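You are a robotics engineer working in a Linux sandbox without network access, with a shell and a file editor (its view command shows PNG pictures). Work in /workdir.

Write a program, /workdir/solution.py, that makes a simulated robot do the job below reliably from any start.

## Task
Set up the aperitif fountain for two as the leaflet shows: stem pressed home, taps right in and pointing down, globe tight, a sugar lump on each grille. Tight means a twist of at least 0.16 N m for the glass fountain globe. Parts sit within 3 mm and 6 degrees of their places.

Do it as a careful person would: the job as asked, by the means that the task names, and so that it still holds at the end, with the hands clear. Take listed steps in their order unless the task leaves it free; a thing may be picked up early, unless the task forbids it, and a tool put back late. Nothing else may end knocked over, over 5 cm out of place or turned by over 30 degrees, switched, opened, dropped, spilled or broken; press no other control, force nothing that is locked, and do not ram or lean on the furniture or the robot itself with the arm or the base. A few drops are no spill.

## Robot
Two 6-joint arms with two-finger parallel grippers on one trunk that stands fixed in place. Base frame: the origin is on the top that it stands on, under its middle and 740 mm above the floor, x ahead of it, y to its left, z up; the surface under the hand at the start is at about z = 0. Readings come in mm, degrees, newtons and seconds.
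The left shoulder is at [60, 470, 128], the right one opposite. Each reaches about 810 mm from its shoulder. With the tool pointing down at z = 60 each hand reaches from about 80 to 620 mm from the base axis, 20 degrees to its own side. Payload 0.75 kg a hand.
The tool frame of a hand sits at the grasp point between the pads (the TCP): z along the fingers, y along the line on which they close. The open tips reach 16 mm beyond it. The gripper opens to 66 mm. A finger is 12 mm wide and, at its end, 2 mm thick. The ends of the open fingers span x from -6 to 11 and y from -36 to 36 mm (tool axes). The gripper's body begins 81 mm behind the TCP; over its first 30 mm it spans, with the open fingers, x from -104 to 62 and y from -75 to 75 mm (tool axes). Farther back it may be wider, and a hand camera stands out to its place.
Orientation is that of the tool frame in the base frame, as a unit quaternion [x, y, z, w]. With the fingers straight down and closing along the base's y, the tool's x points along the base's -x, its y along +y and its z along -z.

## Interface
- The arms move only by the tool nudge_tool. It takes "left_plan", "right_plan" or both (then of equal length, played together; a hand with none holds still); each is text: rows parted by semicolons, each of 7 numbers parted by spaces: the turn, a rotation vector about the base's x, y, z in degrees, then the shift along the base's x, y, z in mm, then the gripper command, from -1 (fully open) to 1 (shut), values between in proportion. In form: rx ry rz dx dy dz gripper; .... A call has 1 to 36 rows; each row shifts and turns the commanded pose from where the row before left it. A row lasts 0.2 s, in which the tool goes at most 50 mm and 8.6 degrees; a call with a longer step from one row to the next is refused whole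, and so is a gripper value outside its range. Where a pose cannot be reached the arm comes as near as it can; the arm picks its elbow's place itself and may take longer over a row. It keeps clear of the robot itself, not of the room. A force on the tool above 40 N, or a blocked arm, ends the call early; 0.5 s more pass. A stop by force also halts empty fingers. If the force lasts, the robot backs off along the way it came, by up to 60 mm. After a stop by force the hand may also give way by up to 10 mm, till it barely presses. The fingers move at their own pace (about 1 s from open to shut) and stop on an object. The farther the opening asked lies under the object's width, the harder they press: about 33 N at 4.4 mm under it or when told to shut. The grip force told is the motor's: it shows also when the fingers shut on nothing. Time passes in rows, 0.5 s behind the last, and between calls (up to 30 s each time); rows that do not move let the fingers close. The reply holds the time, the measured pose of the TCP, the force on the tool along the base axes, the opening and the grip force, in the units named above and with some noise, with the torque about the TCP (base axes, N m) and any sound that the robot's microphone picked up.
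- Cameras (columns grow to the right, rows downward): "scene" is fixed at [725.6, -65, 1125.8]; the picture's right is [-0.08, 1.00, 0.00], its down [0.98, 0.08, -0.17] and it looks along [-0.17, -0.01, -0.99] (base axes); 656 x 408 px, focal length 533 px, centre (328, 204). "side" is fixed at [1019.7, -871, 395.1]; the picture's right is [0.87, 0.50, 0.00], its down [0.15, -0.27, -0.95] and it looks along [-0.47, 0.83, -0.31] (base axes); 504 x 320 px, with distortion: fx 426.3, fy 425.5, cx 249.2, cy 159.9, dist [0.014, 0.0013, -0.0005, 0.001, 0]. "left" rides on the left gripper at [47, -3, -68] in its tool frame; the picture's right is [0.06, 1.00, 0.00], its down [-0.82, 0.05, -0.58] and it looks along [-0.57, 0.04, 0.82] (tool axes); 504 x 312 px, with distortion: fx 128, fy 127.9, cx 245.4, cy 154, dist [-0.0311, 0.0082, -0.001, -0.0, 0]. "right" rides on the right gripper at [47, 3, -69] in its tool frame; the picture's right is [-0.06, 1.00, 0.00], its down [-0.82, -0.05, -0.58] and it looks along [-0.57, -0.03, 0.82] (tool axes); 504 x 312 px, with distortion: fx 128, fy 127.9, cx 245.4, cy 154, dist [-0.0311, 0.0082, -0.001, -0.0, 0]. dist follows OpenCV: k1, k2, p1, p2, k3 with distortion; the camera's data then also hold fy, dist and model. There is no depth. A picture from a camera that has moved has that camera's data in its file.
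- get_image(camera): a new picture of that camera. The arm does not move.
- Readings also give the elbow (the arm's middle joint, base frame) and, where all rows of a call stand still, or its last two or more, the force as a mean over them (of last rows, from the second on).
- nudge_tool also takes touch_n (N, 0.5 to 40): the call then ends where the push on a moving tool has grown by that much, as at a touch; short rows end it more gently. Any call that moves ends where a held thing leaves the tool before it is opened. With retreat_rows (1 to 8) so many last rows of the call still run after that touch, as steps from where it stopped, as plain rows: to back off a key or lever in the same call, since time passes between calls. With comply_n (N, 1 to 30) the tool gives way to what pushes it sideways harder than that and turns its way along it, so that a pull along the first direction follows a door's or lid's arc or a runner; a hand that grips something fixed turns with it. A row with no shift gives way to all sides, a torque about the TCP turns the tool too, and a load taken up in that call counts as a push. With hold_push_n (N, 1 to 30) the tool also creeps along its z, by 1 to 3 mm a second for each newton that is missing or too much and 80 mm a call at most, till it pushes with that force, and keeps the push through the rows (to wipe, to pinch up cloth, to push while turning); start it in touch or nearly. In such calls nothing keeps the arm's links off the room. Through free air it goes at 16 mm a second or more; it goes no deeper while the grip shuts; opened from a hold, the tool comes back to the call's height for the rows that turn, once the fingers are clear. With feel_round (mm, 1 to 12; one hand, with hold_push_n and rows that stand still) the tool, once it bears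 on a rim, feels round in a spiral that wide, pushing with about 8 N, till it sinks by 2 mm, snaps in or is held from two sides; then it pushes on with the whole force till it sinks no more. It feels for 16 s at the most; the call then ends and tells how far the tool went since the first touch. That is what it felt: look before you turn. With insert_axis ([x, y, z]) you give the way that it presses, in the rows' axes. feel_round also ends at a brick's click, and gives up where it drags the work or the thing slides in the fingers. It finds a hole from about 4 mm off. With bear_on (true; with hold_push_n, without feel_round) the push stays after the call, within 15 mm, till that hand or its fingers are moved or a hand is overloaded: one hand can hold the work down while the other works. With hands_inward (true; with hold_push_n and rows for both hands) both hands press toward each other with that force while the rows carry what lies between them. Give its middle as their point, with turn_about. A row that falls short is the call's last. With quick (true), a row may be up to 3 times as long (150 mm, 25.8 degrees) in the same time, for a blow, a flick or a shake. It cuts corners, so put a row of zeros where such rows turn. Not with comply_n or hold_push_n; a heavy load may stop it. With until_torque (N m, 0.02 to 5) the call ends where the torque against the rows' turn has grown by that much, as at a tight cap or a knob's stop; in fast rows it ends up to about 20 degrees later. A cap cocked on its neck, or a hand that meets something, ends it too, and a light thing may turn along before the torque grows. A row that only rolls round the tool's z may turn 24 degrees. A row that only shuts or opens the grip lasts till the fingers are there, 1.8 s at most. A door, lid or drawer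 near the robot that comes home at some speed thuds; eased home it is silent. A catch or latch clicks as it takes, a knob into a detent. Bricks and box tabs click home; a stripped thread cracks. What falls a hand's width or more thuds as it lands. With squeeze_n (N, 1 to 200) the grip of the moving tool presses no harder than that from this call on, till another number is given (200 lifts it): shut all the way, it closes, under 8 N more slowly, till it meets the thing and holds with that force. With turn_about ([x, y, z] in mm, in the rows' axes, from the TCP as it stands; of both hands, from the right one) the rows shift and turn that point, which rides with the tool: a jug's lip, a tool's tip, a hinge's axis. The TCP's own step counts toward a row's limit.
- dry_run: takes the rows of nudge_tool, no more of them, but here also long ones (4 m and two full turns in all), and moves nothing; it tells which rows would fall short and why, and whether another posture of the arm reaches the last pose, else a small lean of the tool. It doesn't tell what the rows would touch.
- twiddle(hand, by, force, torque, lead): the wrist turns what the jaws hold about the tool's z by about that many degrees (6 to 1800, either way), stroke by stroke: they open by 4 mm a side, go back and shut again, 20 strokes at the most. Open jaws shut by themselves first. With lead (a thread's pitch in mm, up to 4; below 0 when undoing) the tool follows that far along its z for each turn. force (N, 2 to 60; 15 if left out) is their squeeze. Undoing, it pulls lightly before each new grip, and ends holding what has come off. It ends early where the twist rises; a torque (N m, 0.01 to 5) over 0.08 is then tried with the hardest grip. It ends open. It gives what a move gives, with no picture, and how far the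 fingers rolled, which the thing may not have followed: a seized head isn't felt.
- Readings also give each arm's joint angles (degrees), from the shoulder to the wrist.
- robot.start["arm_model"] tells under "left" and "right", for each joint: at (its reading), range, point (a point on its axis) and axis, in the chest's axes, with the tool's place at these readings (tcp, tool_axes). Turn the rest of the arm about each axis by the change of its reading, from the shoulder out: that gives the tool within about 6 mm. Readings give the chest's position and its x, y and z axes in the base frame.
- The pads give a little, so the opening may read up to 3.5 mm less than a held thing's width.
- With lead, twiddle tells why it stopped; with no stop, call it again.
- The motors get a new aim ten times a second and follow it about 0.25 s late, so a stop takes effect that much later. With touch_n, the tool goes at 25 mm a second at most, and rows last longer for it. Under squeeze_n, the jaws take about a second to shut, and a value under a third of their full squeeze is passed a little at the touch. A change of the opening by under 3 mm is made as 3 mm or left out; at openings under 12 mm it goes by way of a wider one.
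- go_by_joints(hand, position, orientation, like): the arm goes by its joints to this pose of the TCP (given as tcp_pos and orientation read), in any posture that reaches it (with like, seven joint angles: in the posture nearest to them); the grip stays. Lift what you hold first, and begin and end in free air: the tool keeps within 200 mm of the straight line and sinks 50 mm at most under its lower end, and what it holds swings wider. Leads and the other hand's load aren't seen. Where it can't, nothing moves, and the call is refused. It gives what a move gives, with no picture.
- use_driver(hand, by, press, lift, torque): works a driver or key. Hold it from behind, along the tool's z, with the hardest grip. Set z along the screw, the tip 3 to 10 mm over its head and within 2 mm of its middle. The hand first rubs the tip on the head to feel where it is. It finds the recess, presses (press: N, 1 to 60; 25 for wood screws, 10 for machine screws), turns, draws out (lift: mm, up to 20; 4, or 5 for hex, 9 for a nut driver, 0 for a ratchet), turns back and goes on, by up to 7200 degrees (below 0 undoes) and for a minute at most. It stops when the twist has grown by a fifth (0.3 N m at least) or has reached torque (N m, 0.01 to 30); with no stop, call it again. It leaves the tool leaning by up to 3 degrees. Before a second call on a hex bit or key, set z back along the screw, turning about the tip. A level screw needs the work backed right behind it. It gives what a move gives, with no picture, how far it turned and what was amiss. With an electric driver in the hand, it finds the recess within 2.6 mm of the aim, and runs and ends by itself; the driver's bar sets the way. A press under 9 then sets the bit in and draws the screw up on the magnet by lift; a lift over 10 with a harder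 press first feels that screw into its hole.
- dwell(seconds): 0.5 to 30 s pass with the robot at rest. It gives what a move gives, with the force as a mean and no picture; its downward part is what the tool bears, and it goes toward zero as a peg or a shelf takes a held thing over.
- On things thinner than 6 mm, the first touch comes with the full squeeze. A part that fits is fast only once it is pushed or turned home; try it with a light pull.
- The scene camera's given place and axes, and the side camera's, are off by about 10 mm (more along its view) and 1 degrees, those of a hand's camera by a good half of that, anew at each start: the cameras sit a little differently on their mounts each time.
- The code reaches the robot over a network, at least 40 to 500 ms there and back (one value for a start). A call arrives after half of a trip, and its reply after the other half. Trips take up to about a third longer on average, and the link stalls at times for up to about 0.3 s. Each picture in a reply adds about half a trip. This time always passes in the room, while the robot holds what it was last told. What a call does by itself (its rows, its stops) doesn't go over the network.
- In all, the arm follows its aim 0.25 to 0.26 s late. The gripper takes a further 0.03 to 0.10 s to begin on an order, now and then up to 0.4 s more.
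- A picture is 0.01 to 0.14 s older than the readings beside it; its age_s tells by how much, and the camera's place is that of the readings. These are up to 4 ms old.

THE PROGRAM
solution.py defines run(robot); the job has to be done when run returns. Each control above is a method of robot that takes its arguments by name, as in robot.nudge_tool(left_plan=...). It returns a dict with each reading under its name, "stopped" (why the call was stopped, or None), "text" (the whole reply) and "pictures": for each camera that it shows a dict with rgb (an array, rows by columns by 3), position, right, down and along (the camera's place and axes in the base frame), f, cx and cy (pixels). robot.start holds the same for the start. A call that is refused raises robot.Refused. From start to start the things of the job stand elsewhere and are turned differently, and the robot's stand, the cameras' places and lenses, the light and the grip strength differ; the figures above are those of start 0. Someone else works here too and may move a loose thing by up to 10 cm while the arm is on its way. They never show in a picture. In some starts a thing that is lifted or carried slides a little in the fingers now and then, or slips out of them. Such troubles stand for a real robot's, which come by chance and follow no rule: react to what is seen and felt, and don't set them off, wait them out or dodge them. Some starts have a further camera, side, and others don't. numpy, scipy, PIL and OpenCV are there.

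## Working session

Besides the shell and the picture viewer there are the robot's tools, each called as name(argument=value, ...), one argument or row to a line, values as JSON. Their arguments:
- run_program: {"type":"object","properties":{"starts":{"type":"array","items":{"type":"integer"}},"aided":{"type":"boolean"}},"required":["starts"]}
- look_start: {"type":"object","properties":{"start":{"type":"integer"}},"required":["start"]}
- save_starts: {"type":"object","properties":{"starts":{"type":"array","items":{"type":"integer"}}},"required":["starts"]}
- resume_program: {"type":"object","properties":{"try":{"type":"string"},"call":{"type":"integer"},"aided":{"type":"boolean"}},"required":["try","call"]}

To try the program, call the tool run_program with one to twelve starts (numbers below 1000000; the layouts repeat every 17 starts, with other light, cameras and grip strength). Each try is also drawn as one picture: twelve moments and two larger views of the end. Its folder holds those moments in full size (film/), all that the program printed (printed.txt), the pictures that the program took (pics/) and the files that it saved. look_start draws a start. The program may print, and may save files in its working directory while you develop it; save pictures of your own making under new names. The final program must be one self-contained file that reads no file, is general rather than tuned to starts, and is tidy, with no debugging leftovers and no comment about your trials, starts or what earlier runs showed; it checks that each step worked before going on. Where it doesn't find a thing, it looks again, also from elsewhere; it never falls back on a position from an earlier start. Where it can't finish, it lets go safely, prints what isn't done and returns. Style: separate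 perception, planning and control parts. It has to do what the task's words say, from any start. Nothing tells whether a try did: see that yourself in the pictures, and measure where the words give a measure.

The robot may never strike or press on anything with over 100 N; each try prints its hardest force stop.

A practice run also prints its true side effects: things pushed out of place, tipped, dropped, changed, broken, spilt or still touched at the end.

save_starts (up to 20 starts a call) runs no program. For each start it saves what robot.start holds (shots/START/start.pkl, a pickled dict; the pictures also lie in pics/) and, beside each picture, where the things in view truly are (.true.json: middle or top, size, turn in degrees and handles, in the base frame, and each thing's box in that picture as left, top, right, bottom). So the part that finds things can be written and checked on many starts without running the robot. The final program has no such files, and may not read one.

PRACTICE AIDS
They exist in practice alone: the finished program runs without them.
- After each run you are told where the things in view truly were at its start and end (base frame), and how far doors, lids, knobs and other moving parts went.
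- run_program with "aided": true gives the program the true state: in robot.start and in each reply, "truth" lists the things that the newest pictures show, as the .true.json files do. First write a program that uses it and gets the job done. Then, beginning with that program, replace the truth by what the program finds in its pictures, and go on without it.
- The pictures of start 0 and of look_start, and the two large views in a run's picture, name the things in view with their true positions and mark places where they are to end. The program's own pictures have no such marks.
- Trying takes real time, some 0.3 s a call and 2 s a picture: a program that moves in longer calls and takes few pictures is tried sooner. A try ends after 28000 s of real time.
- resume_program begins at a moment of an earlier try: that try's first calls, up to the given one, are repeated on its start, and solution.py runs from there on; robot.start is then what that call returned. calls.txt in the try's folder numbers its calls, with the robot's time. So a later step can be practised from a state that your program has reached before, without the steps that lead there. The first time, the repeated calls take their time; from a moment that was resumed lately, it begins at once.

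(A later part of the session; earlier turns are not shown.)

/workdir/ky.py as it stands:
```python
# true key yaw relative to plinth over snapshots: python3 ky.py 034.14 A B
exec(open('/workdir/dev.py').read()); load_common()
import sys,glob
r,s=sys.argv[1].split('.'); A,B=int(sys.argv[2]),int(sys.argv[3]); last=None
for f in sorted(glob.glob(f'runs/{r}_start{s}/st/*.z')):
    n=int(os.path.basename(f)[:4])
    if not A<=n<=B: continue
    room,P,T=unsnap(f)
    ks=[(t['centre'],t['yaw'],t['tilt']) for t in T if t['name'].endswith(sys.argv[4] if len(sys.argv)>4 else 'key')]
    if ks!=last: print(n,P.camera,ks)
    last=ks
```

View /workdir/v/a.jpg

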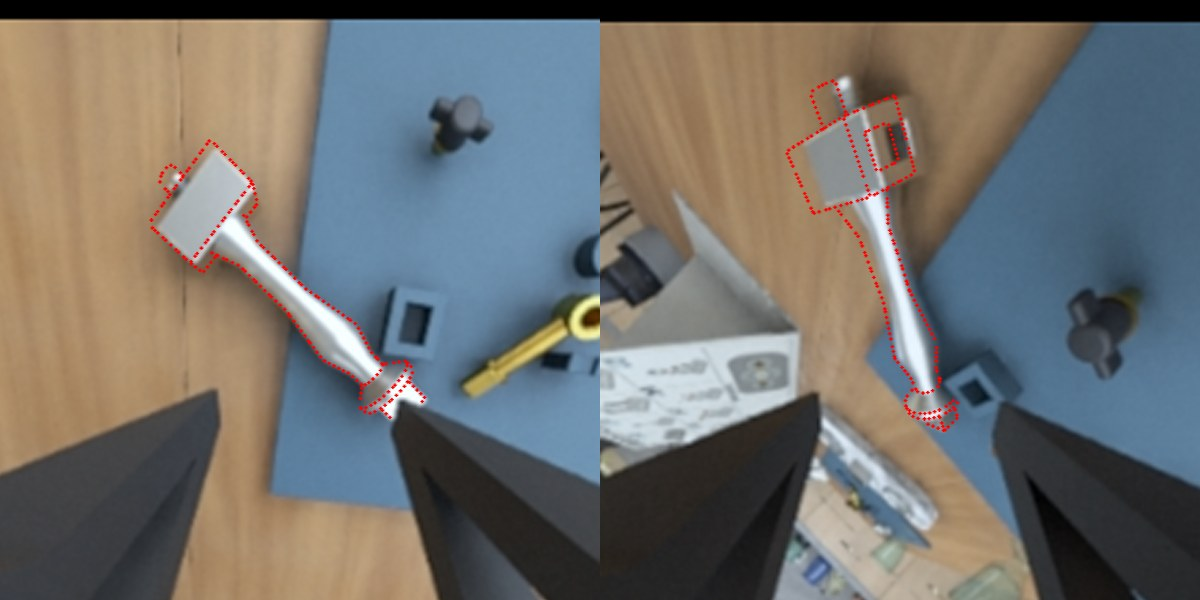

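```bash
cd /workdir && export OMP_NUM_THREADS=1 && awk '/fit 467/{f=1} f' runs/037_start116/trace.txt | sed '/^Traceback/,$d' | grep -v "glide\|settle" | sed 's/  */ /g' | cut -c1-190 | head -50; ONE=350 python3 zz.py key 30 037.116:471 037.116:474 037.116:481 037.116:483 037.116:487 037.116:488 037.116:492 037.116:493 037.116:509 037.116:510 037.116:516
```

```text
 fit 467 key True 0.53 [524.0, 385.0, 23.0] -52.00 0 est [527.54 380.57 21.19] 117.92 17.74
choose key right cost 0.39 width 27 tilt 60.22 xup -0.87
 travel 468 l q [ 0. -20. 100. -0. 90. 0.] miss 
 travel 469 r q [ -19. 54. 57. 60. 85. -109.] miss [-0.6 -1.1 -0. -0.4 0.2 -0.5]
 look 470 right board:0.64 board:0.31 plinth:0.44 stem:0.48 globe:0.53 key:0.71 (1.3s)
 look 472 right board:0.60 plinth:0.33 globe:0.61 key:0.64 (1.2s)
 jaws 479 (0, 200) gap 26.00 grip 33.00
 look 481 right board:0.59 board:0.40 plinth:0.44 stem:0.40 globe:0.55 key:0.51 (1.4s)
lifted 481 key [ 0.1 -3.8 -0.6 2.8 -2. 0. ] 0.51 [633.0, -438.0, 68.0] -8.00 2 est [ 631.74 -437.14 66.72] -10.25 5.93
 travel 483 r q [ 63. 40. 52. -62. 79. 89.] miss [ 0.3 0.8 -1.4 0.1 0.2 -0.3]
 look 484 right board:0.56 grille:0.73 stem:0.52 tap:0.61 tap:0.65 lump:0.85 key:0.44 (1.7s)
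 travel 486 l q [ 32. 27. 75. 64. 57. -150.] miss 
 look 487 right board:0.49 grille:0.64 grille:0.80 stem:0.46 tap:0.53 tap:0.63 lump:0.79 key:0.45 (1.1s)
 look 488 left board:0.49 plinth:0.74 grille:0.56 stem:0.61 globe:0.46 tap:0.56 tap:0.53 glass:0.33 key:0.50 (1.5s)
 measured 488 [482.0, -43.0, 204.0] -105.00 5 est [482.27 -45.2 203.56] -108.25 1.93
 look 492 right board:0.53 grille:0.59 grille:0.79 stem:0.54 tap:0.63 tap:0.63 lump:0.74 key:0.52 (1.7s)
 look 493 left board:0.50 plinth:0.71 grille:0.55 stem:0.54 globe:0.47 tap:0.53 tap:0.55 glass:0.43 key:0.64 (1.3s)
 measured 493 [484.0, -45.0, 198.0] -105.00 5 est [484.89 -46.9 197.53] -108.63 2.13
 pressed 497 left -1.29 push 0.00 
 pressed 507 left -0.24 push 10.00 
home 507 [ 0.77 0.6 -5.24 0.31 0.32 -0.38] False
 look 509 right board:0.51 grille:0.47 grille:0.71 stem:0.61 globe:0.35 tap:0.64 tap:0.51 lump:0.67 lump:0.34 key:0.13 (2.2s)
 look 510 left board:0.52 plinth:0.75 grille:0.54 stem:0.59 globe:0.46 tap:0.51 tap:0.31 glass:0.37 (2.2s)
 REFIT 510 key [ 4.4 -0.7 2.5 -0.5 19.7 2.4]
!!!! Trouble: the key has turned in the fingers.
== checkpoint 510 recover
 travel 513 l q [ -0. -20. 100. -0. 90. 0.] miss 
 travel 515 r q [24. 36. 73. 11. 69. 88.] miss [-2.6 -1.9 -4.3 -0.1 0.8 -0.6]
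 look 516 right board:0.49 globe:0.45 key:0.33 (1.5s)
 REFIT 516 key [ -7.6 0.5 -6.1 0.7 -19.2 -0.3]
!!!! Trouble: the key has turned in the fingers.
== checkpoint 516 recover
!!!! Trouble: there is no room for the key.
== checkpoint 518 recover
!!!! Trouble: there is no room for the key.
== checkpoint 520 recover
!!!! Trouble: there is no room for the key.
```

View /workdir/v/a.jpg

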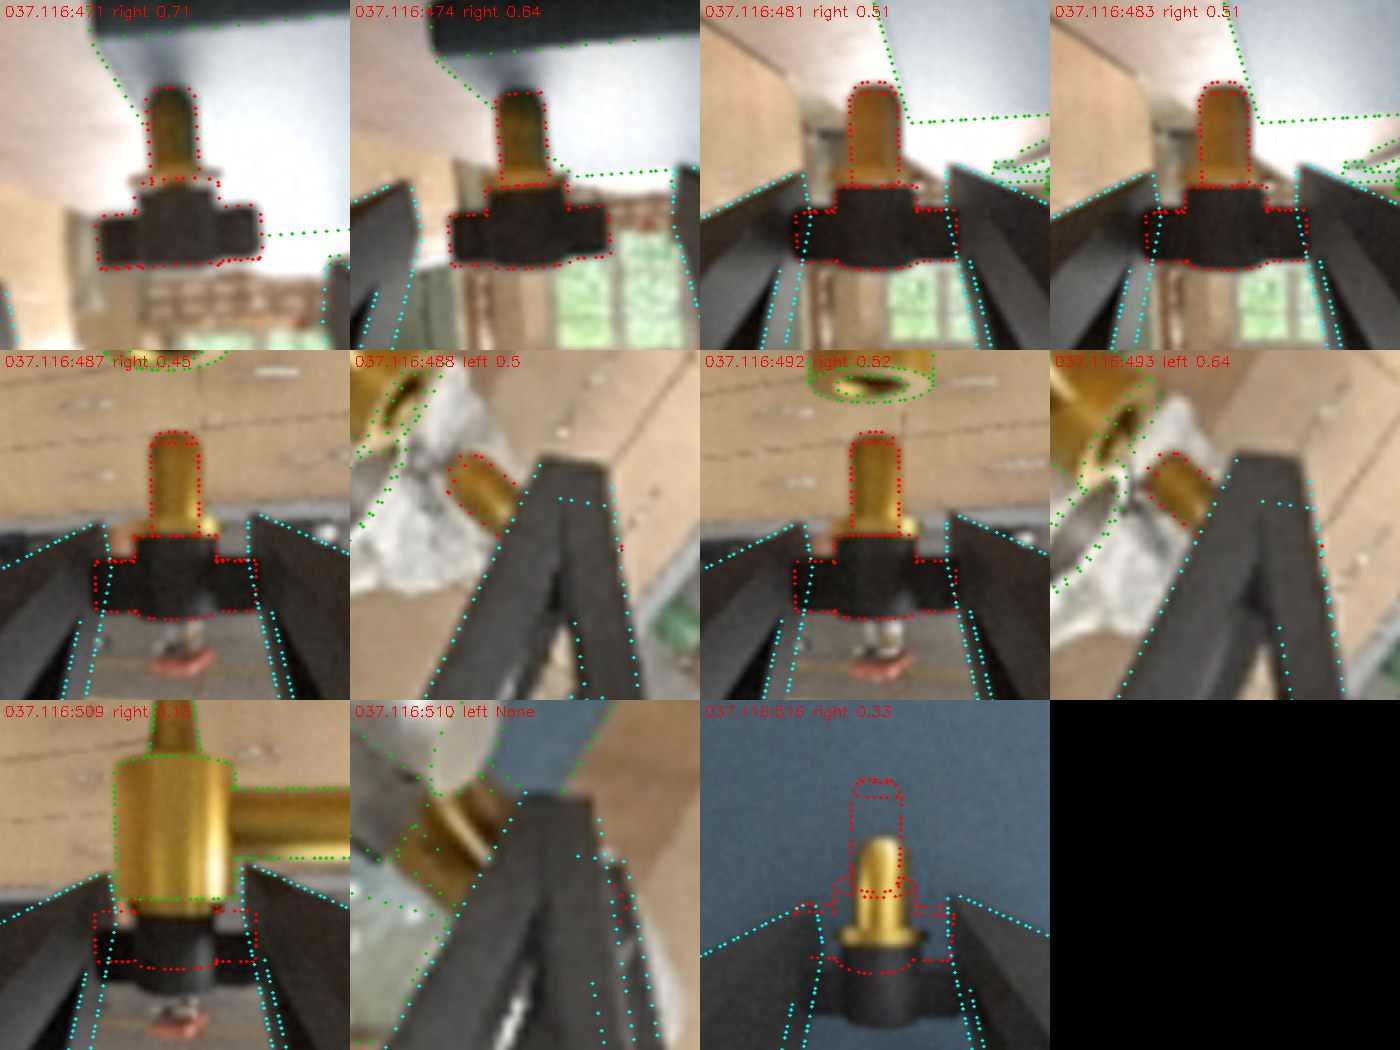

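```bash
cd /workdir && export OMP_NUM_THREADS=1 && python3 ky.py 037.116 480 520 key | cut -c1-100;  python3 ky.py 037.116 400 520 tap | cut -c1-120; python3 ky.py 037.116 400 520 plinth | cut -c1-120; awk '/measured 493/{f=1} f' runs/037_start116/trace.txt | head -19 | sed 's/  */ /g' | cut -c1-170
```

```text
481 right [([633.0, -438.0, 68.0], -8.0, 2), ([524.0, 385.0, 23.0], -52.0, 0)]
484 right [([482.0, -44.0, 205.0], -105.0, 6), ([524.0, 385.0, 23.0], -52.0, 0)]
487 right [([482.0, -43.0, 204.0], -105.0, 5), ([524.0, 385.0, 23.0], -52.0, 0)]
492 right [([484.0, -45.0, 198.0], -105.0, 5), ([524.0, 385.0, 23.0], -52.0, 0)]
509 right [([484.0, -45.0, 176.0], -103.0, 3), ([524.0, 385.0, 23.0], -52.0, 0)]
516 right [([516.0, -223.0, 42.0], -157.0, 71), ([524.0, 385.0, 23.0], -52.0, 0)]
402 right [([494.0, -18.0, 159.0], -107.0, 1), ([509.0, 306.0, 18.0], 167.0, 15)]
403 left [([494.0, -18.0, 160.0], -107.0, 1), ([509.0, 306.0, 18.0], 167.0, 15)]
408 left [([494.0, -18.0, 159.0], -107.0, 2), ([509.0, 306.0, 18.0], 167.0, 15)]
419 left [([494.0, -18.0, 159.0], -107.0, 2), ([508.0, 307.0, 60.0], 167.0, 15)]
421 left [([494.0, -18.0, 159.0], -107.0, 2), ([527.0, 97.0, 164.0], 71.0, 1)]
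424 left [([494.0, -18.0, 159.0], -107.0, 2), ([525.0, 87.0, 160.0], 72.0, 0)]
429 left [([494.0, -18.0, 159.0], -107.0, 2), ([524.0, 83.0, 160.0], 73.0, 0)]
449 left [([494.0, -18.0, 159.0], -107.0, 2), ([519.0, 62.0, 160.0], 71.0, 1)]
454 left [([494.0, -18.0, 159.0], -107.0, 2), ([519.0, 62.0, 159.0], 71.0, 2)]
509 right [([493.0, -18.0, 159.0], -108.0, 2), ([519.0, 62.0, 159.0], 71.0, 2)]
402 right [([506.0, 22.0, 19.0], -105.0, 0)]
 measured 493 [484.0, -45.0, 198.0] -105.00 5 est [484.89 -46.9 197.53] -108.63 2.13
 settle 494 r 0.5 [-0.2 0.5 1. -0.3 0.2 -0.2]
 glide 495 r miss [ 0.1 -0.6 -4.8 -0.4 0.2 -0.1] push 0.00 F [2.3 5.3 0.2] T [-0.04 0.07 -0.08] gap 26.00 sur [-0.19 -1.54 0.41 -0.06 -0.32 0.04]
 glide 496 r miss [ 0.1 -0.7 1.2 -0.3 0.1 -0.1] push 0.00 F [ 0.7 0.6 -0.3] T [-0.02 0.02 -0.03] gap 26.00 sur [ 0.13 -1.05 0.75 -0.1 -0.47 0.53]
 glide 497 r miss [-0.2 -0.2 -0.7 -0. 0.1 -0.1] push 0.00 F [4.1 6.4 0.5] T [-0.07 0.07 -0.11] gap 26.00 sur [ 0.12 -1.16 0.57 -0.19 -0.28 0.2 ]
 pressed 497 left -1.29 push 0.00 
 glide 498 r miss [-0.2 -0.1 -1.7 0.1 0. -0. ] push 0.00 F [3.1 5.4 2.2] T [-0.03 0.03 -0.12] gap 26.00 sur [ 0.15 -0.87 0.34 -0.09 -0.12 -0.24]
 glide 499 r miss [-0.4 0.1 -0.9 -0.1 0.1 -0.1] push 0.00 F [-0.9 -0.3 2.9] T [-0.03 0.07 -0.07] gap 26.00 sur [ 0.06 0.88 0.93 -0.18 -0.51 0.38]
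 glide 500 r miss [ 0.7 0.2 2.5 -0.1 -0.2 -0.2] push 0.00 F [-0.1 1.1 5.1] T [-0.09 0.07 -0.11] gap 26.00 sur [-0.2 0.6 1.08 0.12 -0.59 0.34]
 glide 501 r miss [ 0.1 -0.9 3.1 0.5 -0.2 0.1] push 2.00 F [4.8 7.2 3.5] T [ 0.03 -0.02 -0.08] gap 26.00 sur [-0.13 -0.65 0.21 0.23 0.04 -0.13]
 glide 502 r miss [ 0.5 -0.4 2.6 0.5 -0.4 -0.4] push 4.00 F [-2.3 -5.6 4.4] T [0.04 0.02 0.08] gap 26.00 sur [ 0.19 1.24 -0.43 0.25 0.07 -0.62]
 glide 503 r miss [ 0.5 -0.3 2.4 0.3 -0.4 -0.2] push 6.00 F [ 0.2 0.3 10.1] T [-0.01 0.01 -0.08] gap 26.00 sur [ 0.17 1.21 0.91 0.35 -0.4 -0.38]
 glide 504 r miss [ 0.6 -0.3 2.7 0.1 -0.3 -0.2] push 8.00 F [-0.7 -1.5 14.2] T [-0.04 -0.02 -0.1 ] gap 26.00 sur [ 0.17 1.19 0.93 0.34 -0.48 -0.23]
 glide 505 r miss [ 0.7 -0.7 2. 0.2 -0.5 -0.4] push 10.00 F [ 3.2 3.6 13.3] T [-0.08 0.02 -0.11] gap 25.70 sur [ 0.18 1.1 0.86 0.41 -0.47 -0.12]
 glide 506 r miss [ 0.1 -0.4 0.5 -0. -0.2 -0.1] push 10.00 F [ 1.7 1.8 13.1] T [-0.01 -0.08 -0.12] gap 24.90 sur [ 0.16 1.14 0.68 0.3 -0.39 -0.36]
 glide 507 r miss [ 0.4 -0.8 2.2 0.2 -0.4 -0.4] push 10.00 F [-0.2 -0.7 14.2] T [ 0.05 0.01 -0.07] gap 24.90 sur [ 0.1 1.21 0.85 0.28 -0.57 -0.06]
 pressed 507 left -0.24 push 10.00 
home 507 [ 0.77 0.6 -5.24 0.31 0.32 -0.38] False
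 look 509 right board:0.51 grille:0.47 grille:0.71 stem:0.61 globe:0.35 tap:0.64 tap:0.51 lump:0.67 lump:0.34 key:0.13 (2.2s)
```

```bash
cd /workdir && for d in runs/03[467]_start*; do echo -n "$d: "; grep -h "^choose\|heard: \|^home" $d/trace.txt | awk '/^choose/{k=$2} /heard/{match($0,/heard: [a-z, ]*/); printf "%s<%s> ", k, substr($0,RSTART+7,RLENGTH-7)}'; echo; done; grep -h -B3 "^home" runs/036_start104/trace.txt | head -8 | sed 's/  */ /g' | cut -c1-170;  awk '/pressed 463/{f=1} f' runs/036_start104/trace.txt | head -14 | sed 's/  */ /g' | cut -c1-170
```

```text
runs/034_start13: stem<snap> 
runs/034_start14: stem<snap> 
runs/034_start15: stem<snap> 
runs/034_start8: stem<snap> 
runs/036_start102: stem<snap> 
runs/036_start103: stem<snap> 
runs/036_start104: key<snap> 
runs/036_start105: stem<snap> 
runs/036_start106: stem<snap> 
runs/036_start107: stem<snap> 
runs/037_start104: stem<snap> 
runs/037_start108: stem<snap> 
runs/037_start109: stem<snap> 
runs/037_start110: stem<snap> 
runs/037_start111: stem<thud> stem<snap> key<thud> 
runs/037_start112: stem<snap> 
runs/037_start113: stem<snap> 
runs/037_start114: stem<snap> 
runs/037_start115: stem<snap> 
runs/037_start116: stem<snap> 
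runs/037_start117: stem<snap> 
runs/037_start118: stem<snap> 
 glide 68 l miss [ 0.5 -0.7 0.9 0.1 1.1 -0.7] push 20.00 F [ 2. 0.8 18.1] T [ 0. -0.16 -0.1 ] gap 14.40 sur [0.46 1.67 0.37 0.19 1.97 0.02]
 glide 69 l miss [ 0.3 -0.8 2.1 -0.1 1.1 -0.7] push 20.00 F [ 0.4 1.2 19.4] T [ 0.07 -0.09 -0.04] gap 14.40 sur [ 0.42 1.83 0.43 -0.38 1.92 0.43]
 pressed 69 left -0.23 push 20.00 
home 69 [ 1.84 -1.68 -5.23 -0.98 -0.6 -0.68] False
--
 glide 117 r miss [-0.2 0. 3.1 -0.1 -0.3 -0. ] push 0.00 F [-3. -0.9 9.1] T [-0.12 0.09 -0.11] gap 50.20 sur [-0.28 1.33 0.49 0.31 -0.52 -0.06]
 glide 118 r miss [ 0.4 0.1 3. -0. -0.5 0.1] push 1.50 F [-1.2 -0.2 8.8] T [-0.22 0.08 -0.14] gap 50.20 sur [-0.25 1.29 0.41 0.67 -0.26 -0.14]
 pressed 118 left 6.50 push 1.50 
 pressed 463 left -3.95 push 1.50 
 glide 464 r miss [ 0.5 -0. 0.2 -0.5 0.2 0.1] push 0.00 F [3.5 2.3 1.6] T [-0.1 0.05 0.05] gap 12.20 sur [-0.17 -1.48 1.33 0.45 -1.12 -0.51]
 glide 465 r miss [ 0.5 -0.5 1. -0.1 0.1 -0.1] push 0.00 F [5.3 3.8 1.9] T [-0.11 0.06 0.03] gap 12.20 sur [-0.16 -1.1 0.76 0.35 -0.48 -0.42]
 glide 466 r miss [-0.5 0.4 2.7 0.3 -0.1 0.1] push 0.00 F [4.6 3.3 2.5] T [-0.09 0.08 0.03] gap 12.20 sur [ 0.2 -0.81 0.52 -0.09 -0.27 0.07]
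 glide 467 r miss [-0.3 0.1 1.9 0.3 -0.1 0.1] push 2.00 F [ 0.3 -0.8 6.8] T [-0.1 0.02 0.06] gap 12.20 sur [ 0.12 1.25 0.37 -0.35 -0.17 0.38]
 glide 468 r miss [ 0.2 -0.9 2.3 0. -0.2 0. ] push 2.00 F [-4.4 -4.6 7.2] T [ 0.09 -0.11 -0.06] gap 12.20 sur [ 0.23 1.26 0.49 -0.1 -0.3 0.15]
 glide 469 r miss [-0.1 -0.6 3.2 0.1 -0.1 -0. ] push 2.00 F [-1.5 -2.4 6.6] T [ 0.02 -0.02 0.01] gap 12.20 sur [ 0.24 1.22 0.64 0.14 -0.54 -0.13]
 glide 470 r miss [-0.1 -0.6 2.9 0.2 -0.2 0.1] push 4.00 F [-0.1 -2.7 10. ] T [0. 0.05 0.05] gap 12.20 sur [ 0.24 1.3 0.52 -0.06 -0.36 0. ]
 glide 471 r miss [-0. -0.9 2.5 0. -0.2 0.2] push 6.00 F [ 0.6 -2.7 13.6] T [0.01 0.04 0.03] gap 12.20 sur [ 0.3 1.3 0.51 -0.12 -0.32 0.33]
 glide 472 r miss [ 0.4 -1.9 2.5 0.1 -0.1 -0. ] push 8.00 F [-1.3 -4. 13.3] T [ 0.05 -0.11 0.01] gap 12.20 sur [ 0.38 1.36 0.35 0.01 -0.4 0.31]
 # 473 ['heard: snap']
 glide 473 r miss [-0.2 -1.1 2.4 0.2 0.2 0. ] push 10.00 F [-1.6 -2.7 13.1] T [ 0.15 -0.15 -0.05] gap 12.20 sur [ 0.39 1.26 0.52 -0.45 -0.54 0.35]
 pressed 473 left 3.08 push 10.00 snap
home 473 [ 2.68 0.03 -1.92 -0.24 0.14 0.04] True
```

```bash
cd /workdir && for d in runs/03[467]_start*; do echo -n "${d#runs/}: "; awk '/^choose stem/{c=$3" w"$7" t"$9} /jaws.*\(0, 200\)/{g=$NF} /glide/{match($0,/push [0-9.]* F \[[^]]*\]/); l=substr($0,RSTART,RLENGTH)} /^home/{print c, "grip",g, l, $0; exit}' $d/trace.txt | sed 's/  */ /g' | cut -c1-150; done; awk '/^choose stem/{f=1} f' runs/036_start104/trace.txt | sed -n 12,50p | sed 's/  */ /g' | cut -c1-170
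```

```text
034_start13: left w14.40 t60.03 grip 26.10 push 25.00 F [ 3. -3.4 24.4] home 88 [ 0.51 -0.11 -0.33 -0.01 -0.23 -0.07] True
034_start14: left w44.00 t79.99 grip 33.00 push 20.00 F [-3.8 7. 18.5] home 64 [ 1.4 -0.83 0.78 -0.34 -0.28 -0.16] True
034_start15: left w14.40 t70.01 grip 32.90 push 20.00 F [ 2. -1.3 18.2] home 42 [-0.29 -0.22 0.03 -0.22 -0.26 -0.37] True
034_start8: left w14.40 t79.94 grip 33.10 push 15.00 F [-5.5 3. 18.3] home 70 [ 0.3 -0.53 -0.26 -0.12 -0.27 -0.02] True
036_start102: left w14.40 t79.93 grip 32.50 push 25.00 F [ 0.9 -0.8 23.6] home 67 [ 0.39 0.09 -1.21 0.38 0.04 0.23] True
036_start103: left w14.40 t80.09 grip 27.90 push 20.00 F [-4.3 1.7 17.6] home 68 [-0.47 0.04 -3.23 0.09 -0.13 0.64] True
036_start104: left w14.40 t79.99 grip 33.10 push 20.00 F [ 0.4 1.2 19.4] home 69 [ 1.84 -1.68 -5.23 -0.98 -0.6 -0.68] False
036_start105: left w14.40 t79.99 grip 26.10 push 15.00 F [ 3.4 -6.1 16.2] home 67 [ 1.09 0.11 0.34 -0.08 -0.67 -0.01] True
036_start106: left w14.40 t80.00 grip 26.60 push 15.00 F [ 5.2 -6. 15.7] home 69 [-0.9 0.82 -0.46 0.3 -0.27 -0.71] True
036_start107: left w14.40 t79.99 grip 25.20 push 15.00 F [ 2.1 -4.6 16.7] home 70 [-0.81 -0.38 -1.33 0.14 0.06 0.1 ] True
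037_start104: left w14.40 t49.98 grip 33.20 push 25.00 F [ 4.6 -3.8 18.4] home 74 [ 0.08 -1.72 -4.24 -0.23 0.03 0.17] True
037_start108: left w14.40 t80.22 grip 30.00 push 15.00 F [ 3.1 -4.7 16. ] home 136 [-0.32 -0.3 -0.53 0.12 -0.25 0.1 ] True
037_start109: left w14.40 t49.90 grip 27.70 push 15.00 F [-0.1 -3. 18.3] home 94 [-0.95 -0.25 -0.99 -0.36 0.15 -0.26] True
037_start110: left w14.40 t80.02 grip 32.90 push 15.00 F [-1.3 -0.6 17.4] home 79 [ 0.07 0.23 -1.12 0.2 0.03 0.4 ] True
037_start111: left w14.40 t79.89 grip 33.30 push 25.00 F [-2.9 1.1 18.8] home 111 [-0.12 4.05 -6.37 1.62 0.03 0.55] False
037_start112: left w14.40 t59.98 grip 32.80 push 20.00 F [ 5.6 -5.8 20.2] home 88 [-0.79 0.19 -2.35 0.04 -0.14 -0.05] True
037_start113: left w14.40 t70.02 grip 33.20 push 20.00 F [ 6. -7.1 18.5] home 66 [ 3.22 -0.45 -0.84 0.05 0.5 -1.04] True
037_start114: left w14.40 t69.99 grip 32.60 push 20.00 F [-1.7 2.6 22.3] home 101 [-0.86 0.29 -0.93 0.24 0.33 -0.17] True
037_start115: left w14.40 t60.03 grip 31.80 push 20.00 F [ 6.2 -3.6 22.9] home 89 [ 0.07 -0.43 -0.19 -0.09 -0.3 0.17] True
037_start116: left w14.40 t80.08 grip 32.60 push 15.00 F [-6.8 7.3 16.3] home 65 [ 1.22 -0.68 -0.4 -0.38 -0.14 -0.09] True
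037_start117: left w14.40 t70.01 grip 32.20 push 20.00 F [-0.3 -0.3 18.8] home 48 [-0.22 0.46 -2.07 0.23 -0.24 -0.49] True
037_start118: right w14.40 t79.97 grip 32.90 push 15.00 F [ 4.5 5.1 15.4] home 124 [-0.23 0.99 -1.27 -0.09 0.36 0.53] True
lifted 41 stem [-0.1 -1.3 -0.4 0.3 0.1 0.5] 0.55 [359.0, 328.0, 62.0] -93.00 95 est [350.63 329.02 62.23] 87.17 95.01
 travel 42 l q [ 57. 31. 93. -122. 37. -48.] miss [-0.3 0.9 -1.5 0.6 -0.3 0.1]
 look 43 left board:0.34 board:0.50 plinth:0.66 stem:0.53 globe:0.58 glass:0.42 (1.0s)
 glide 44 l miss [ 0.6 1.4 -1. 0.2 0.1 0.5] push 0.00 F [ 0.1 0.2 -3.3] T [ 0.02 0.07 -0.04] gap 14.20 sur [ 0.02 0.42 0.24 -0.73 -0.05 0.71]
 travel 45 r q [ 32. 36. 73. 55. 52. -84.] miss 
 look 46 left board:0.26 board:0.46 plinth:0.59 stem:0.53 globe:0.46 glass:0.40 (1.1s)
 look 47 right board:0.70 plinth:0.72 stem:0.56 (1.0s)
 measured 47 [494.0, 0.0, 130.0] 63.00 1 est [488.45 2.56 130.35] -116.08 0.28
 settle 50 l 0.8 [ 1.8 1.3 1.6 -0.7 0.7 -1. ]
 look 51 left board:0.18 board:0.45 plinth:0.66 stem:0.57 globe:0.46 glass:0.38 (1.0s)
 look 52 right board:0.69 plinth:0.71 stem:0.58 (0.6s)
 measured 52 [495.0, 0.0, 127.0] 62.00 1 est [489.77 2.04 127.37] -117.17 1.05
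 settle 55 l 0.4 [ 0. 0.1 0.2 -0.3 -0. 0.2]
 glide 56 l miss [ 0.1 -0.1 0.3 -0.3 -0. 0.2] push 0.00 F [-1.1 -0.6 -1.3] T [0.03 0.03 0.05] gap 14.20 sur [-0.16 1.07 0.48 -0.29 -0.37 0.05]
 glide 57 l miss [-0.1 -0.1 0.6 -0.3 0.1 0.1] push 0.00 F [-0.9 -0.5 -1. ] T [ 0.05 0.09 -0.01] gap 14.20 sur [-0.14 1.18 0.42 -0.39 -0.16 0.06]
 glide 58 l miss [-0.6 0.1 1.8 -0.4 -0.2 -0.1] push 0.00 F [-0.5 0.3 -0.1] T [ 0.09 0.18 -0.05] gap 14.20 sur [-0.11 1.36 0.21 0.36 -0. -0.35]
 glide 59 l miss [-0.2 0.3 -2.4 0.1 0.2 0. ] push 1.50 F [-2.3 2.3 -2.2] T [-0.02 -0.09 0.05] gap 14.20 sur [-0.1 0.97 -0.55 0.28 -0.21 -0.48]
 glide 60 l miss [-0.1 -0.1 -0.9 0.2 0.3 -0.1] push 1.50 F [-1.9 2.8 -2.2] T [-0.01 0.08 0.04] gap 14.20 sur [-0.09 1.17 -0.38 -0.42 0.47 0.43]
 pressed 60 left -2.29 push 1.50 
 glide 61 l miss [ 0.1 0.2 0.6 0.1 0.1 -0.1] push 0.00 F [ 0.7 -0.6 -1.4] T [ 0.04 0.1 -0.05] gap 14.20 sur [ 0.18 1.28 0.39 -0.32 0.47 0.52]
 glide 62 l miss [ 0. 0.3 -1.7 0.2 0.3 -0. ] push 0.00 F [-0.2 0.3 -1.8] T [ 0. 0.09 -0.04] gap 14.20 sur [ 0.16 1.15 0.36 -0.43 0.43 0.49]
 glide 63 l miss [-0. 0.1 2.6 0.1 0.1 -0.1] push 0.00 F [-0.5 0.3 0.7] T [ 0.06 0.24 -0.02] gap 14.20 sur [ 0.14 1.49 0.39 -0.34 0.45 0.58]
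 glide 64 l miss [-0.1 -0.8 2.7 -0. -0.2 0.1] push 5.00 F [-2.9 4. 4.4] T [ 0.11 0.08 -0.04] gap 14.20 sur [ 0.01 1.31 -0.05 -0.47 0.13 0.62]
 glide 65 l miss [ 0.8 -1.1 2.6 -0.2 -0.3 -0.5] push 10.00 F [ 1.2 -1.6 11.3] T [ 0.06 -0.12 0.08] gap 14.40 sur [ 0.02 1.22 0.56 0.55 0.11 -0.11]
 glide 66 l miss [ 0.5 -0.7 2.5 -0.1 0. -0.3] push 15.00 F [ 1.1 -0.5 16.4] T [-0.07 -0.26 0.04] gap 14.40 sur [ 0.29 1.4 0.5 0.5 0.62 -0.3 ]
 glide 67 l miss [ 0.2 -1.1 1.1 -0.1 0.7 -0.8] push 20.00 F [ 1.6 -0.9 18.7] T [ 0.04 -0.19 -0.03] gap 14.40 sur [0.3 1.49 0.45 0.51 1.41 0.02]
 glide 68 l miss [ 0.5 -0.7 0.9 0.1 1.1 -0.7] push 20.00 F [ 2. 0.8 18.1] T [ 0. -0.16 -0.1 ] gap 14.40 sur [0.46 1.67 0.37 0.19 1.97 0.02]
 glide 69 l miss [ 0.3 -0.8 2.1 -0.1 1.1 -0.7] push 20.00 F [ 0.4 1.2 19.4] T [ 0.07 -0.09 -0.04] gap 14.40 sur [ 0.42 1.83 0.43 -0.38 1.92 0.43]
 pressed 69 left -0.23 push 20.00 
home 69 [ 1.84 -1.68 -5.23 -0.98 -0.6 -0.68] False
 look 71 left board:0.33 board:0.79 plinth:0.61 stem:0.50 globe:0.43 glass:0.40 (1.3s)
 look 72 right board:0.73 plinth:0.71 stem:0.55 (1.2s)
 measured 72 [494.0, -2.0, 105.0] 64.00 0 est [488.74 -0.23 105.54] -116.36 0.47
inside 72 [ 0.58 -0.35 0.83 -0.49 0.39 -0.48]
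 jaws 74 (23.4,) gap 23.40 grip 0.10
 travel 75 r q [ -0. -20. 100. 0. 90. 0.] miss 
 glide 76 l miss [ 0.8 0.5 3.2 -0.3 -0.1 -0.1] push 0.00 F [ 3. -3.7 -2.6] T [ 0.01 0.08 -0.1 ] gap 23.40 sur [ 0.27 -0.81 0.4 0.44 0.32 0.11]
 look 77 left board:0.39 board:0.58 plinth:0.60 stem:0.58 globe:0.55 glass:0.38 (0.9s)
 look 78 right board:0.61 board:0.70 plinth:0.71 stem:0.50 globe:0.78 (1.8s)
```

```bash
cd /workdir && ls && wc -l src/*.py && cp -r src src_ctx15 && sed -n 1,260p src/12_job.py
```

```text
__pycache__
a1.py
a2.py
ba.py
build.sh
crop.py
d1.py
d2.py
d3.py
dev.py
e1.py
exp
f1.py
f2.py
f3.py
fit1.py
fit2.py
fit3.py
fit4.py
fit5.py
fit6.py
fit_finger.py
g1.py
g2.py
g3.py
g4.py
g5.py
g6.py
g7.py
g8.py
gb.py
gb2.py
gb3.py
gb4.py
gb5.py
gl1.py
gl2.py
gl3.py
gl4.py
h1.py
h2.py
h3.py
k1.py
k2.py
k3.py
k4.py
keyviews.pkl
ky.py
lg.py
m1.py
ov.py
parts_dev.py
pics
pr.py
pr2.py
pr3.py
pr4.py
pr5.py
pr6.py
q1.py
q2.py
q3.py
rect.py
rf.py
rg.py
rl.py
rp.py
rq.py
rq2.py
rq3.py
runs
sc.py
shapes_dev.py
shots
solution.py
src
src_ctx10
src_ctx11
src_ctx12
src_ctx13
src_ctx14
src_ctx4
src_ctx6
src_ctx7
src_ctx9
st.py
start0
sub.py
t1.py
t10.py
t11.py
t12.py
t2.py
t3.py
t4.py
t5.py
t6.py
t7.py
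t8.py
t9.py
tools_show.py
tr.sh
v
zz.py
   137 src/01_geometry.py
    69 src/02_arm.py
   161 src/03_shape.py
   108 src/04_parts.py
   205 src/04_parts2.py
   261 src/05_picture.py
   219 src/06_belief.py
   101 src/07_search.py
    42 src/07_search2.py
   193 src/08_room.py
   135 src/09_space.py
   265 src/10_grasp.py
   221 src/11_hand.py
   665 src/12_job.py
   129 src/kin0.py
  2911 total


class Scout:
    """Brings the cameras to where they show what has to be known."""

    PARTS = (GRILLE, GRILLE, STEM, GLOBE, TAP, TAP, GLASS, GLASS, LUMP, LUMP, KEY, KEY)     # the plainest first
    GUESSED = [3, 3, 4, 8, 8, 8]

    def __init__(self, robot):
        self.robot = robot
        self.room = Room(robot.start)
        self.hands = {}
        self.hands.update((side, Hand(robot, self.room, side, self.hands)) for side in SIDES)
        self.plinth, self.parts, self.seats = None, [], []

    def photograph(self, camera):
        return Picture(camera, self.robot.get_image(camera=camera)["pictures"][camera])

    def look(self, camera, bodies=None):
        picture = self.photograph(camera)
        self.room.see(picture, bodies)
        return picture

    def park(self, *sides):
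        for hand in (self.hands[side] for side in sides):
            if np.abs(hand.linkage.joints - Hand.PARKED).max() > 10:
                hand.travel(Hand.PARKED + hand.linkage.offsets)

    def view(self, side, point, reach, earlier=(), **options):
        """Brings a hand's camera to see a point; gives its line of sight."""
        posture, line = plan_view(self.room, side, point, reach, earlier, **options)
        if posture is None:
            raise Trouble(f"the {side} camera finds no place to look from")
        self.hands[side].travel(posture)
        return line

    def outlooks(self):
        """Pictures of the whole table: from the fixed camera, then from above one area after the other."""
        self.park(*SIDES)
        yield self.look("scene")
        for x, y in itertools.product((560, 370), (330, -330, 110, -110)):
            side = SIDES[int(y < 0)]
            self.park(OTHER[side])
            self.view(side, np.array([x, y, 0.0]), 230)
            yield self.look(side)

    def loose(self, kind=None):
        """The parts that are not in a seat."""
        seated = [seat.part for seat in self.seats]
        return [part for part in self.parts if part not in seated and kind in (None, part.kind)]

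    def survey(self):
        """Moves the arms out of the view, and finds all that lies on the table."""
        room = self.room
        for hand in self.hands.values():
            hand.command_directly(Hand.PARKED)
        for side in SIDES:
            if not any(room.calibrate_mount(self.photograph(side)) for _ in range(3)):
                raise Trouble(f"the {side} camera does not show its fingers")
        picture = self.photograph("scene")
        finder = Finder(room, picture)
        room.front = finder.table_front()
        for kind, pose in finder.flat_things(BOARDS, 2):
            room.add(kind, pose, ROUGHLY_FLAT)
        self.plinth = room.add(PLINTH, np.eye(4), ROUGHLY_FLAT)
        self.find_plinth(itertools.chain([picture], self.outlooks()))
        for side in SIDES:
            self.look(side)
        finder = Finder(room, picture)
        leaflet = finder.leaflet()
        if leaflet is not None:
            room.add(LEAFLET, leaflet, np.zeros(6))
        room.clutter = finder.clutter()
        self.parts = [room.add(kind, np.eye(4), np.zeros(6)) for kind in self.PARTS]
        self.guess_parts(picture)

    def find_plinth(self, pictures):
        """Finds the plinth in one of some pictures: anywhere while it is bare, else near where it was."""
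        plinth, former, laden = self.plinth, self.plinth.pose(), any(seat.part for seat in self.seats)
        for picture in pictures:
            plinth.known = False
            finder = Finder(self.room, picture)
            for pose in [finder.moved(plinth)] if laden else [pose for _, pose in finder.flat_things([PLINTH], 1)]:
                plinth.reset(None, pose, [6, 6, *ROUGHLY_FLAT[2:]] if laden else ROUGHLY_FLAT)
                plinth.known = True
                self.room.see(picture)
                if picture.matches[plinth] > 0.45 and picture.inside(picture.project(apply(plinth.pose(), plinth.shape.hull))).mean() > 0.8:
                    return
                plinth.reset(None, former, ROUGHLY_FLAT)
            plinth.known = laden
        raise Trouble("the plinth is nowhere to be seen")

    def guess_parts(self, picture, first=None, shunned=()):
        """Assigns the parts that have not been seen from close by to what a picture shows."""
        unsure = sorted((part for part in self.loose() if not part.inspected), key=lambda part: part is not first)
        for part in unsure:
            part.known = False
        finder = Finder(self.room, picture)
        for part in unsure:
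            pose = finder.part(part.kind, shunned if part is first else ())
            if pose is not None:
                self.room.lay(part, pose, self.GUESSED)

    def fit(self, part, views, tumbled=False):
        """Fits a part that lies about where it is believed to be; tells whether it is there."""
        part.known = False
        views = [(picture, [b for b in blockers if b[0] is not part.shape]) for picture, blockers in views]
        pose, match, _ = fit_lying(part.kind, self.room.under(part.middle()), views, 12 if part.shape.radius > 25 else 21, tumbled)
        part.inspected = match > part.kind.least_match and tinge(part.kind, pose, views) > 0.4 and self.room.has_room(part.kind, pose)
        part.known = True
        if part.inspected:
            self.room.lay(part, pose, [1.5] * 3 + [3] * 3)
            self.room.see(views[-1][0], [part])
            part.inspected = part.match is None or part.match > 0.7 * part.kind.least_match
        return part.inspected

    def inspect(self, part):
        """Looks at a part from close by and from two sides; gives the pictures."""
        room, side, size = self.room, SIDES[int(part.middle()[1] < 0)], part.shape.radius
        landmark, lines, taken = room.landmark(part.middle()), [Z] * part.shape.glassy, []
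        self.park(OTHER[side])
        part.known = False
        room.suspect.append((Balls(room.under(part.middle())[None], np.array([min(2 * size, 110)])), np.eye(4)))
        for _ in range(2):
            lines.append(self.view(side, part.middle(), 80 + 1.1 * size, lines, but=part))
            picture = self.look(side)
            taken.append((picture, inverse(landmark.pose()) @ picture.pose, room.blockers(side)))
        for picture, pose, _ in taken:
            picture.pose = landmark.pose() @ pose
        views = [(picture, blockers) for picture, _, blockers in taken]
        if self.fit(part, views, tumbled=True):
            for other in self.loose():
                if other.known and not other.inspected and norm(other.middle() - part.middle()) < 40 + size + other.shape.radius:
                    self.fit(other, views)
                    other.inspected = False
        return taken[0][0]

    def locate(self, part):
        """Makes sure of where a loose part is, and seeks it all over the table if it is not where it was."""
        outlooks, shunned = self.outlooks(), []
        for _ in range(16):
            if part.known:
                close_up, spot = self.inspect(part), part.middle()
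                if part.inspected:
                    return self.room.suspect.clear()
                shunned.append(spot)
                part.known = False
                pose = Finder(self.room, close_up).part(part.kind, shunned[:-1], spot) if len(shunned) % 2 else None
            else:
                picture = next(outlooks, None)
                if picture is None:
                    break
                if picture.camera == "scene":
                    self.guess_parts(picture, part, shunned)
                pose = None if part.known else Finder(self.room, picture).part(part.kind, shunned)
            if pose is not None:
                self.room.lay(part, pose, self.GUESSED)
        raise Trouble(f"a {part.kind.name} is nowhere to be seen")


class Worker(Scout):
    """Takes, carries and fits single things."""

    PECKS = [np.zeros(3), np.zeros(3), *circle(1.2, 5)[[0, 2, 4, 1, 3]], *circle(2.4, 8)[[0, 3, 6, 1, 4, 7, 2, 5]]]

    def grasp(self, part, transfer):
        """Shuts a hand on a part."""
        hand = self.hands[transfer.side]

        def behind(back):
            return part.pose() @ transfer.alike @ transfer.grip @ shift(-back * Z)

        def make_sure():
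            part.loosen([0.7] * 3 + [0.5] * 3, shift(part.middle()))
            self.look(hand.side)
            fountain = [self.plinth] + [seat.part for seat in self.seats if seat.part]
            return part.seen() or part in fountain[1:] and any(body.seen() for body in fountain)

        self.park(OTHER[hand.side])
        hand.opening = transfer.opening
        hand.travel(behind(BACK_OFF))
        if not make_sure():
            raise Trouble(f"the {part.kind.name} is not where it was")
        hand.glide(behind(18))
        if make_sure():
            hand.settle(behind(18), 1.3, transfer.middle, np.diag([1, 1, 0.3]) @ inverse(behind(0))[:3, :3])
            hand.glide(behind(0), 6)
            if hand.settle(behind(0), 1.5, transfer.middle, tries=3) < 3.5:
                hand.set_jaws(0, FITS[part.kind].squeeze)
                if abs(hand.tool.gap + 1 - transfer.width) < 3.5:
                    return hand
        hand.set_jaws(transfer.opening)
        hand.back_off()
        raise Trouble(f"the fingers did not get hold of the {part.kind.name} as planned")

    def take(self, part, transfer):
        """Shuts a hand on a part, which the pads line up and which then goes with them."""
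        hand = self.grasp(part, transfer)
        pinch, planned = hand.tool.pose() @ shift(transfer.middle), transfer.grip @ shift(transfer.middle)
        hand.pinch, hand.roll, hand.match = transfer.middle, transfer.roll, 0.0
        self.hold(hand, part, slid(pinch @ inverse(planned), part.pose() @ transfer.alike, pinch, hand.roll))
        return hand

    def hold(self, hand, part, pose):
        """Notes that a part has newly come to lie in a hand."""
        part.reset(hand.tool, pose, [0.3, 0.4, 0.3, 1.4, 1, 1.4], hand.pads())
        self.allow_slip(hand, part, 1.2)

    def allow_slip(self, hand, part, share):
        """Allows for a part's sliding, turning and rolling between the pads."""
        part.loosen(share * np.array([1, 0.1, 1, 0.5, 2, 0.5]), hand.pads())
        if hand.roll.any():
            part.loosen([0, 0, 0, 0, 0, 2 * share ** 2], frame(place(hand.pads()), part.pose()[:3, :3] @ hand.roll, hand.pads()[:3, 1]))

    def lift(self, part, transfer):
        hand = self.take(part, transfer)
        hand.weight = FITS[part.kind].weight
        hand.glide(shift(transfer.lift) @ hand.tool.pose(), 14, free=False)
        self.check_hold(hand, part, most_turn=180)
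        return hand

    def check_hold(self, hand, part, across=False, most_turn=14):
        """Sees how a part lies in the fingers, where it may have slid; gives the pictures.

        How far it is from the hand's own camera is best told by the other hand's, which looks across.
        """
        if hand.tool.gap < 3:
            raise Trouble(f"the {part.kind.name} slipped out of the fingers")
        self.allow_slip(hand, part, 1)
        before, pictures = part.local, [self.look(hand.side)]
        if across:
            line = part.middle() - place(pictures[0].pose)
            part.loosen([0, 0, 50 / part.shape.radius, 0, 0, 0], frame(place(hand.pads()), line, hand.pads()[:3, 1]))
            pictures.append(self.look(OTHER[hand.side]))
        if not all(picture.shows(part) for picture in pictures) or pictures[0].matches[part] < hand.match - 0.12:
            self.refit_held(hand, part, pictures)
        hand.match = pictures[0].matches[part] if pictures[0].shows(part) else hand.match
        if distance(part.local, before)[1] > most_turn:
            raise Trouble(f"the {part.kind.name} has turned in the fingers")
        return pictures

    def refit_held(self, hand, part, pictures):
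        """Seeks a part all over the pads, and takes the new fit if it is clearly the better one."""
        for picture in pictures:
            picture.pose = self.room.cameras[picture.camera].pose()
        views = [(picture, self.room.blockers(picture.camera, part)) for picture in pictures]
        pose, match, merit = fit_held(part, hand.pads(), hand.roll, views)
        pose = slid(part.pose(), pose, hand.pads(), hand.roll)
        needed = polish(part.kind, part.pose(), views, STILL)[2] + 0.06 + distance(pose, part.pose())[1] / 150
        if match > part.kind.least_match and merit > needed:
            self.hold(hand, part, pose)
            for picture in pictures:
                self.room.see(picture, [part])

    def let_go(self, hand, part, host):
        hand.weight = 0
        hand.relax()
        part.reset(host, part.pose(), [1] * 3 + [2] * 3, shift(part.middle()))
        hand.set_jaws(opening_for(hand.tool.gap + 1, False))
        self.make_way(hand)
```

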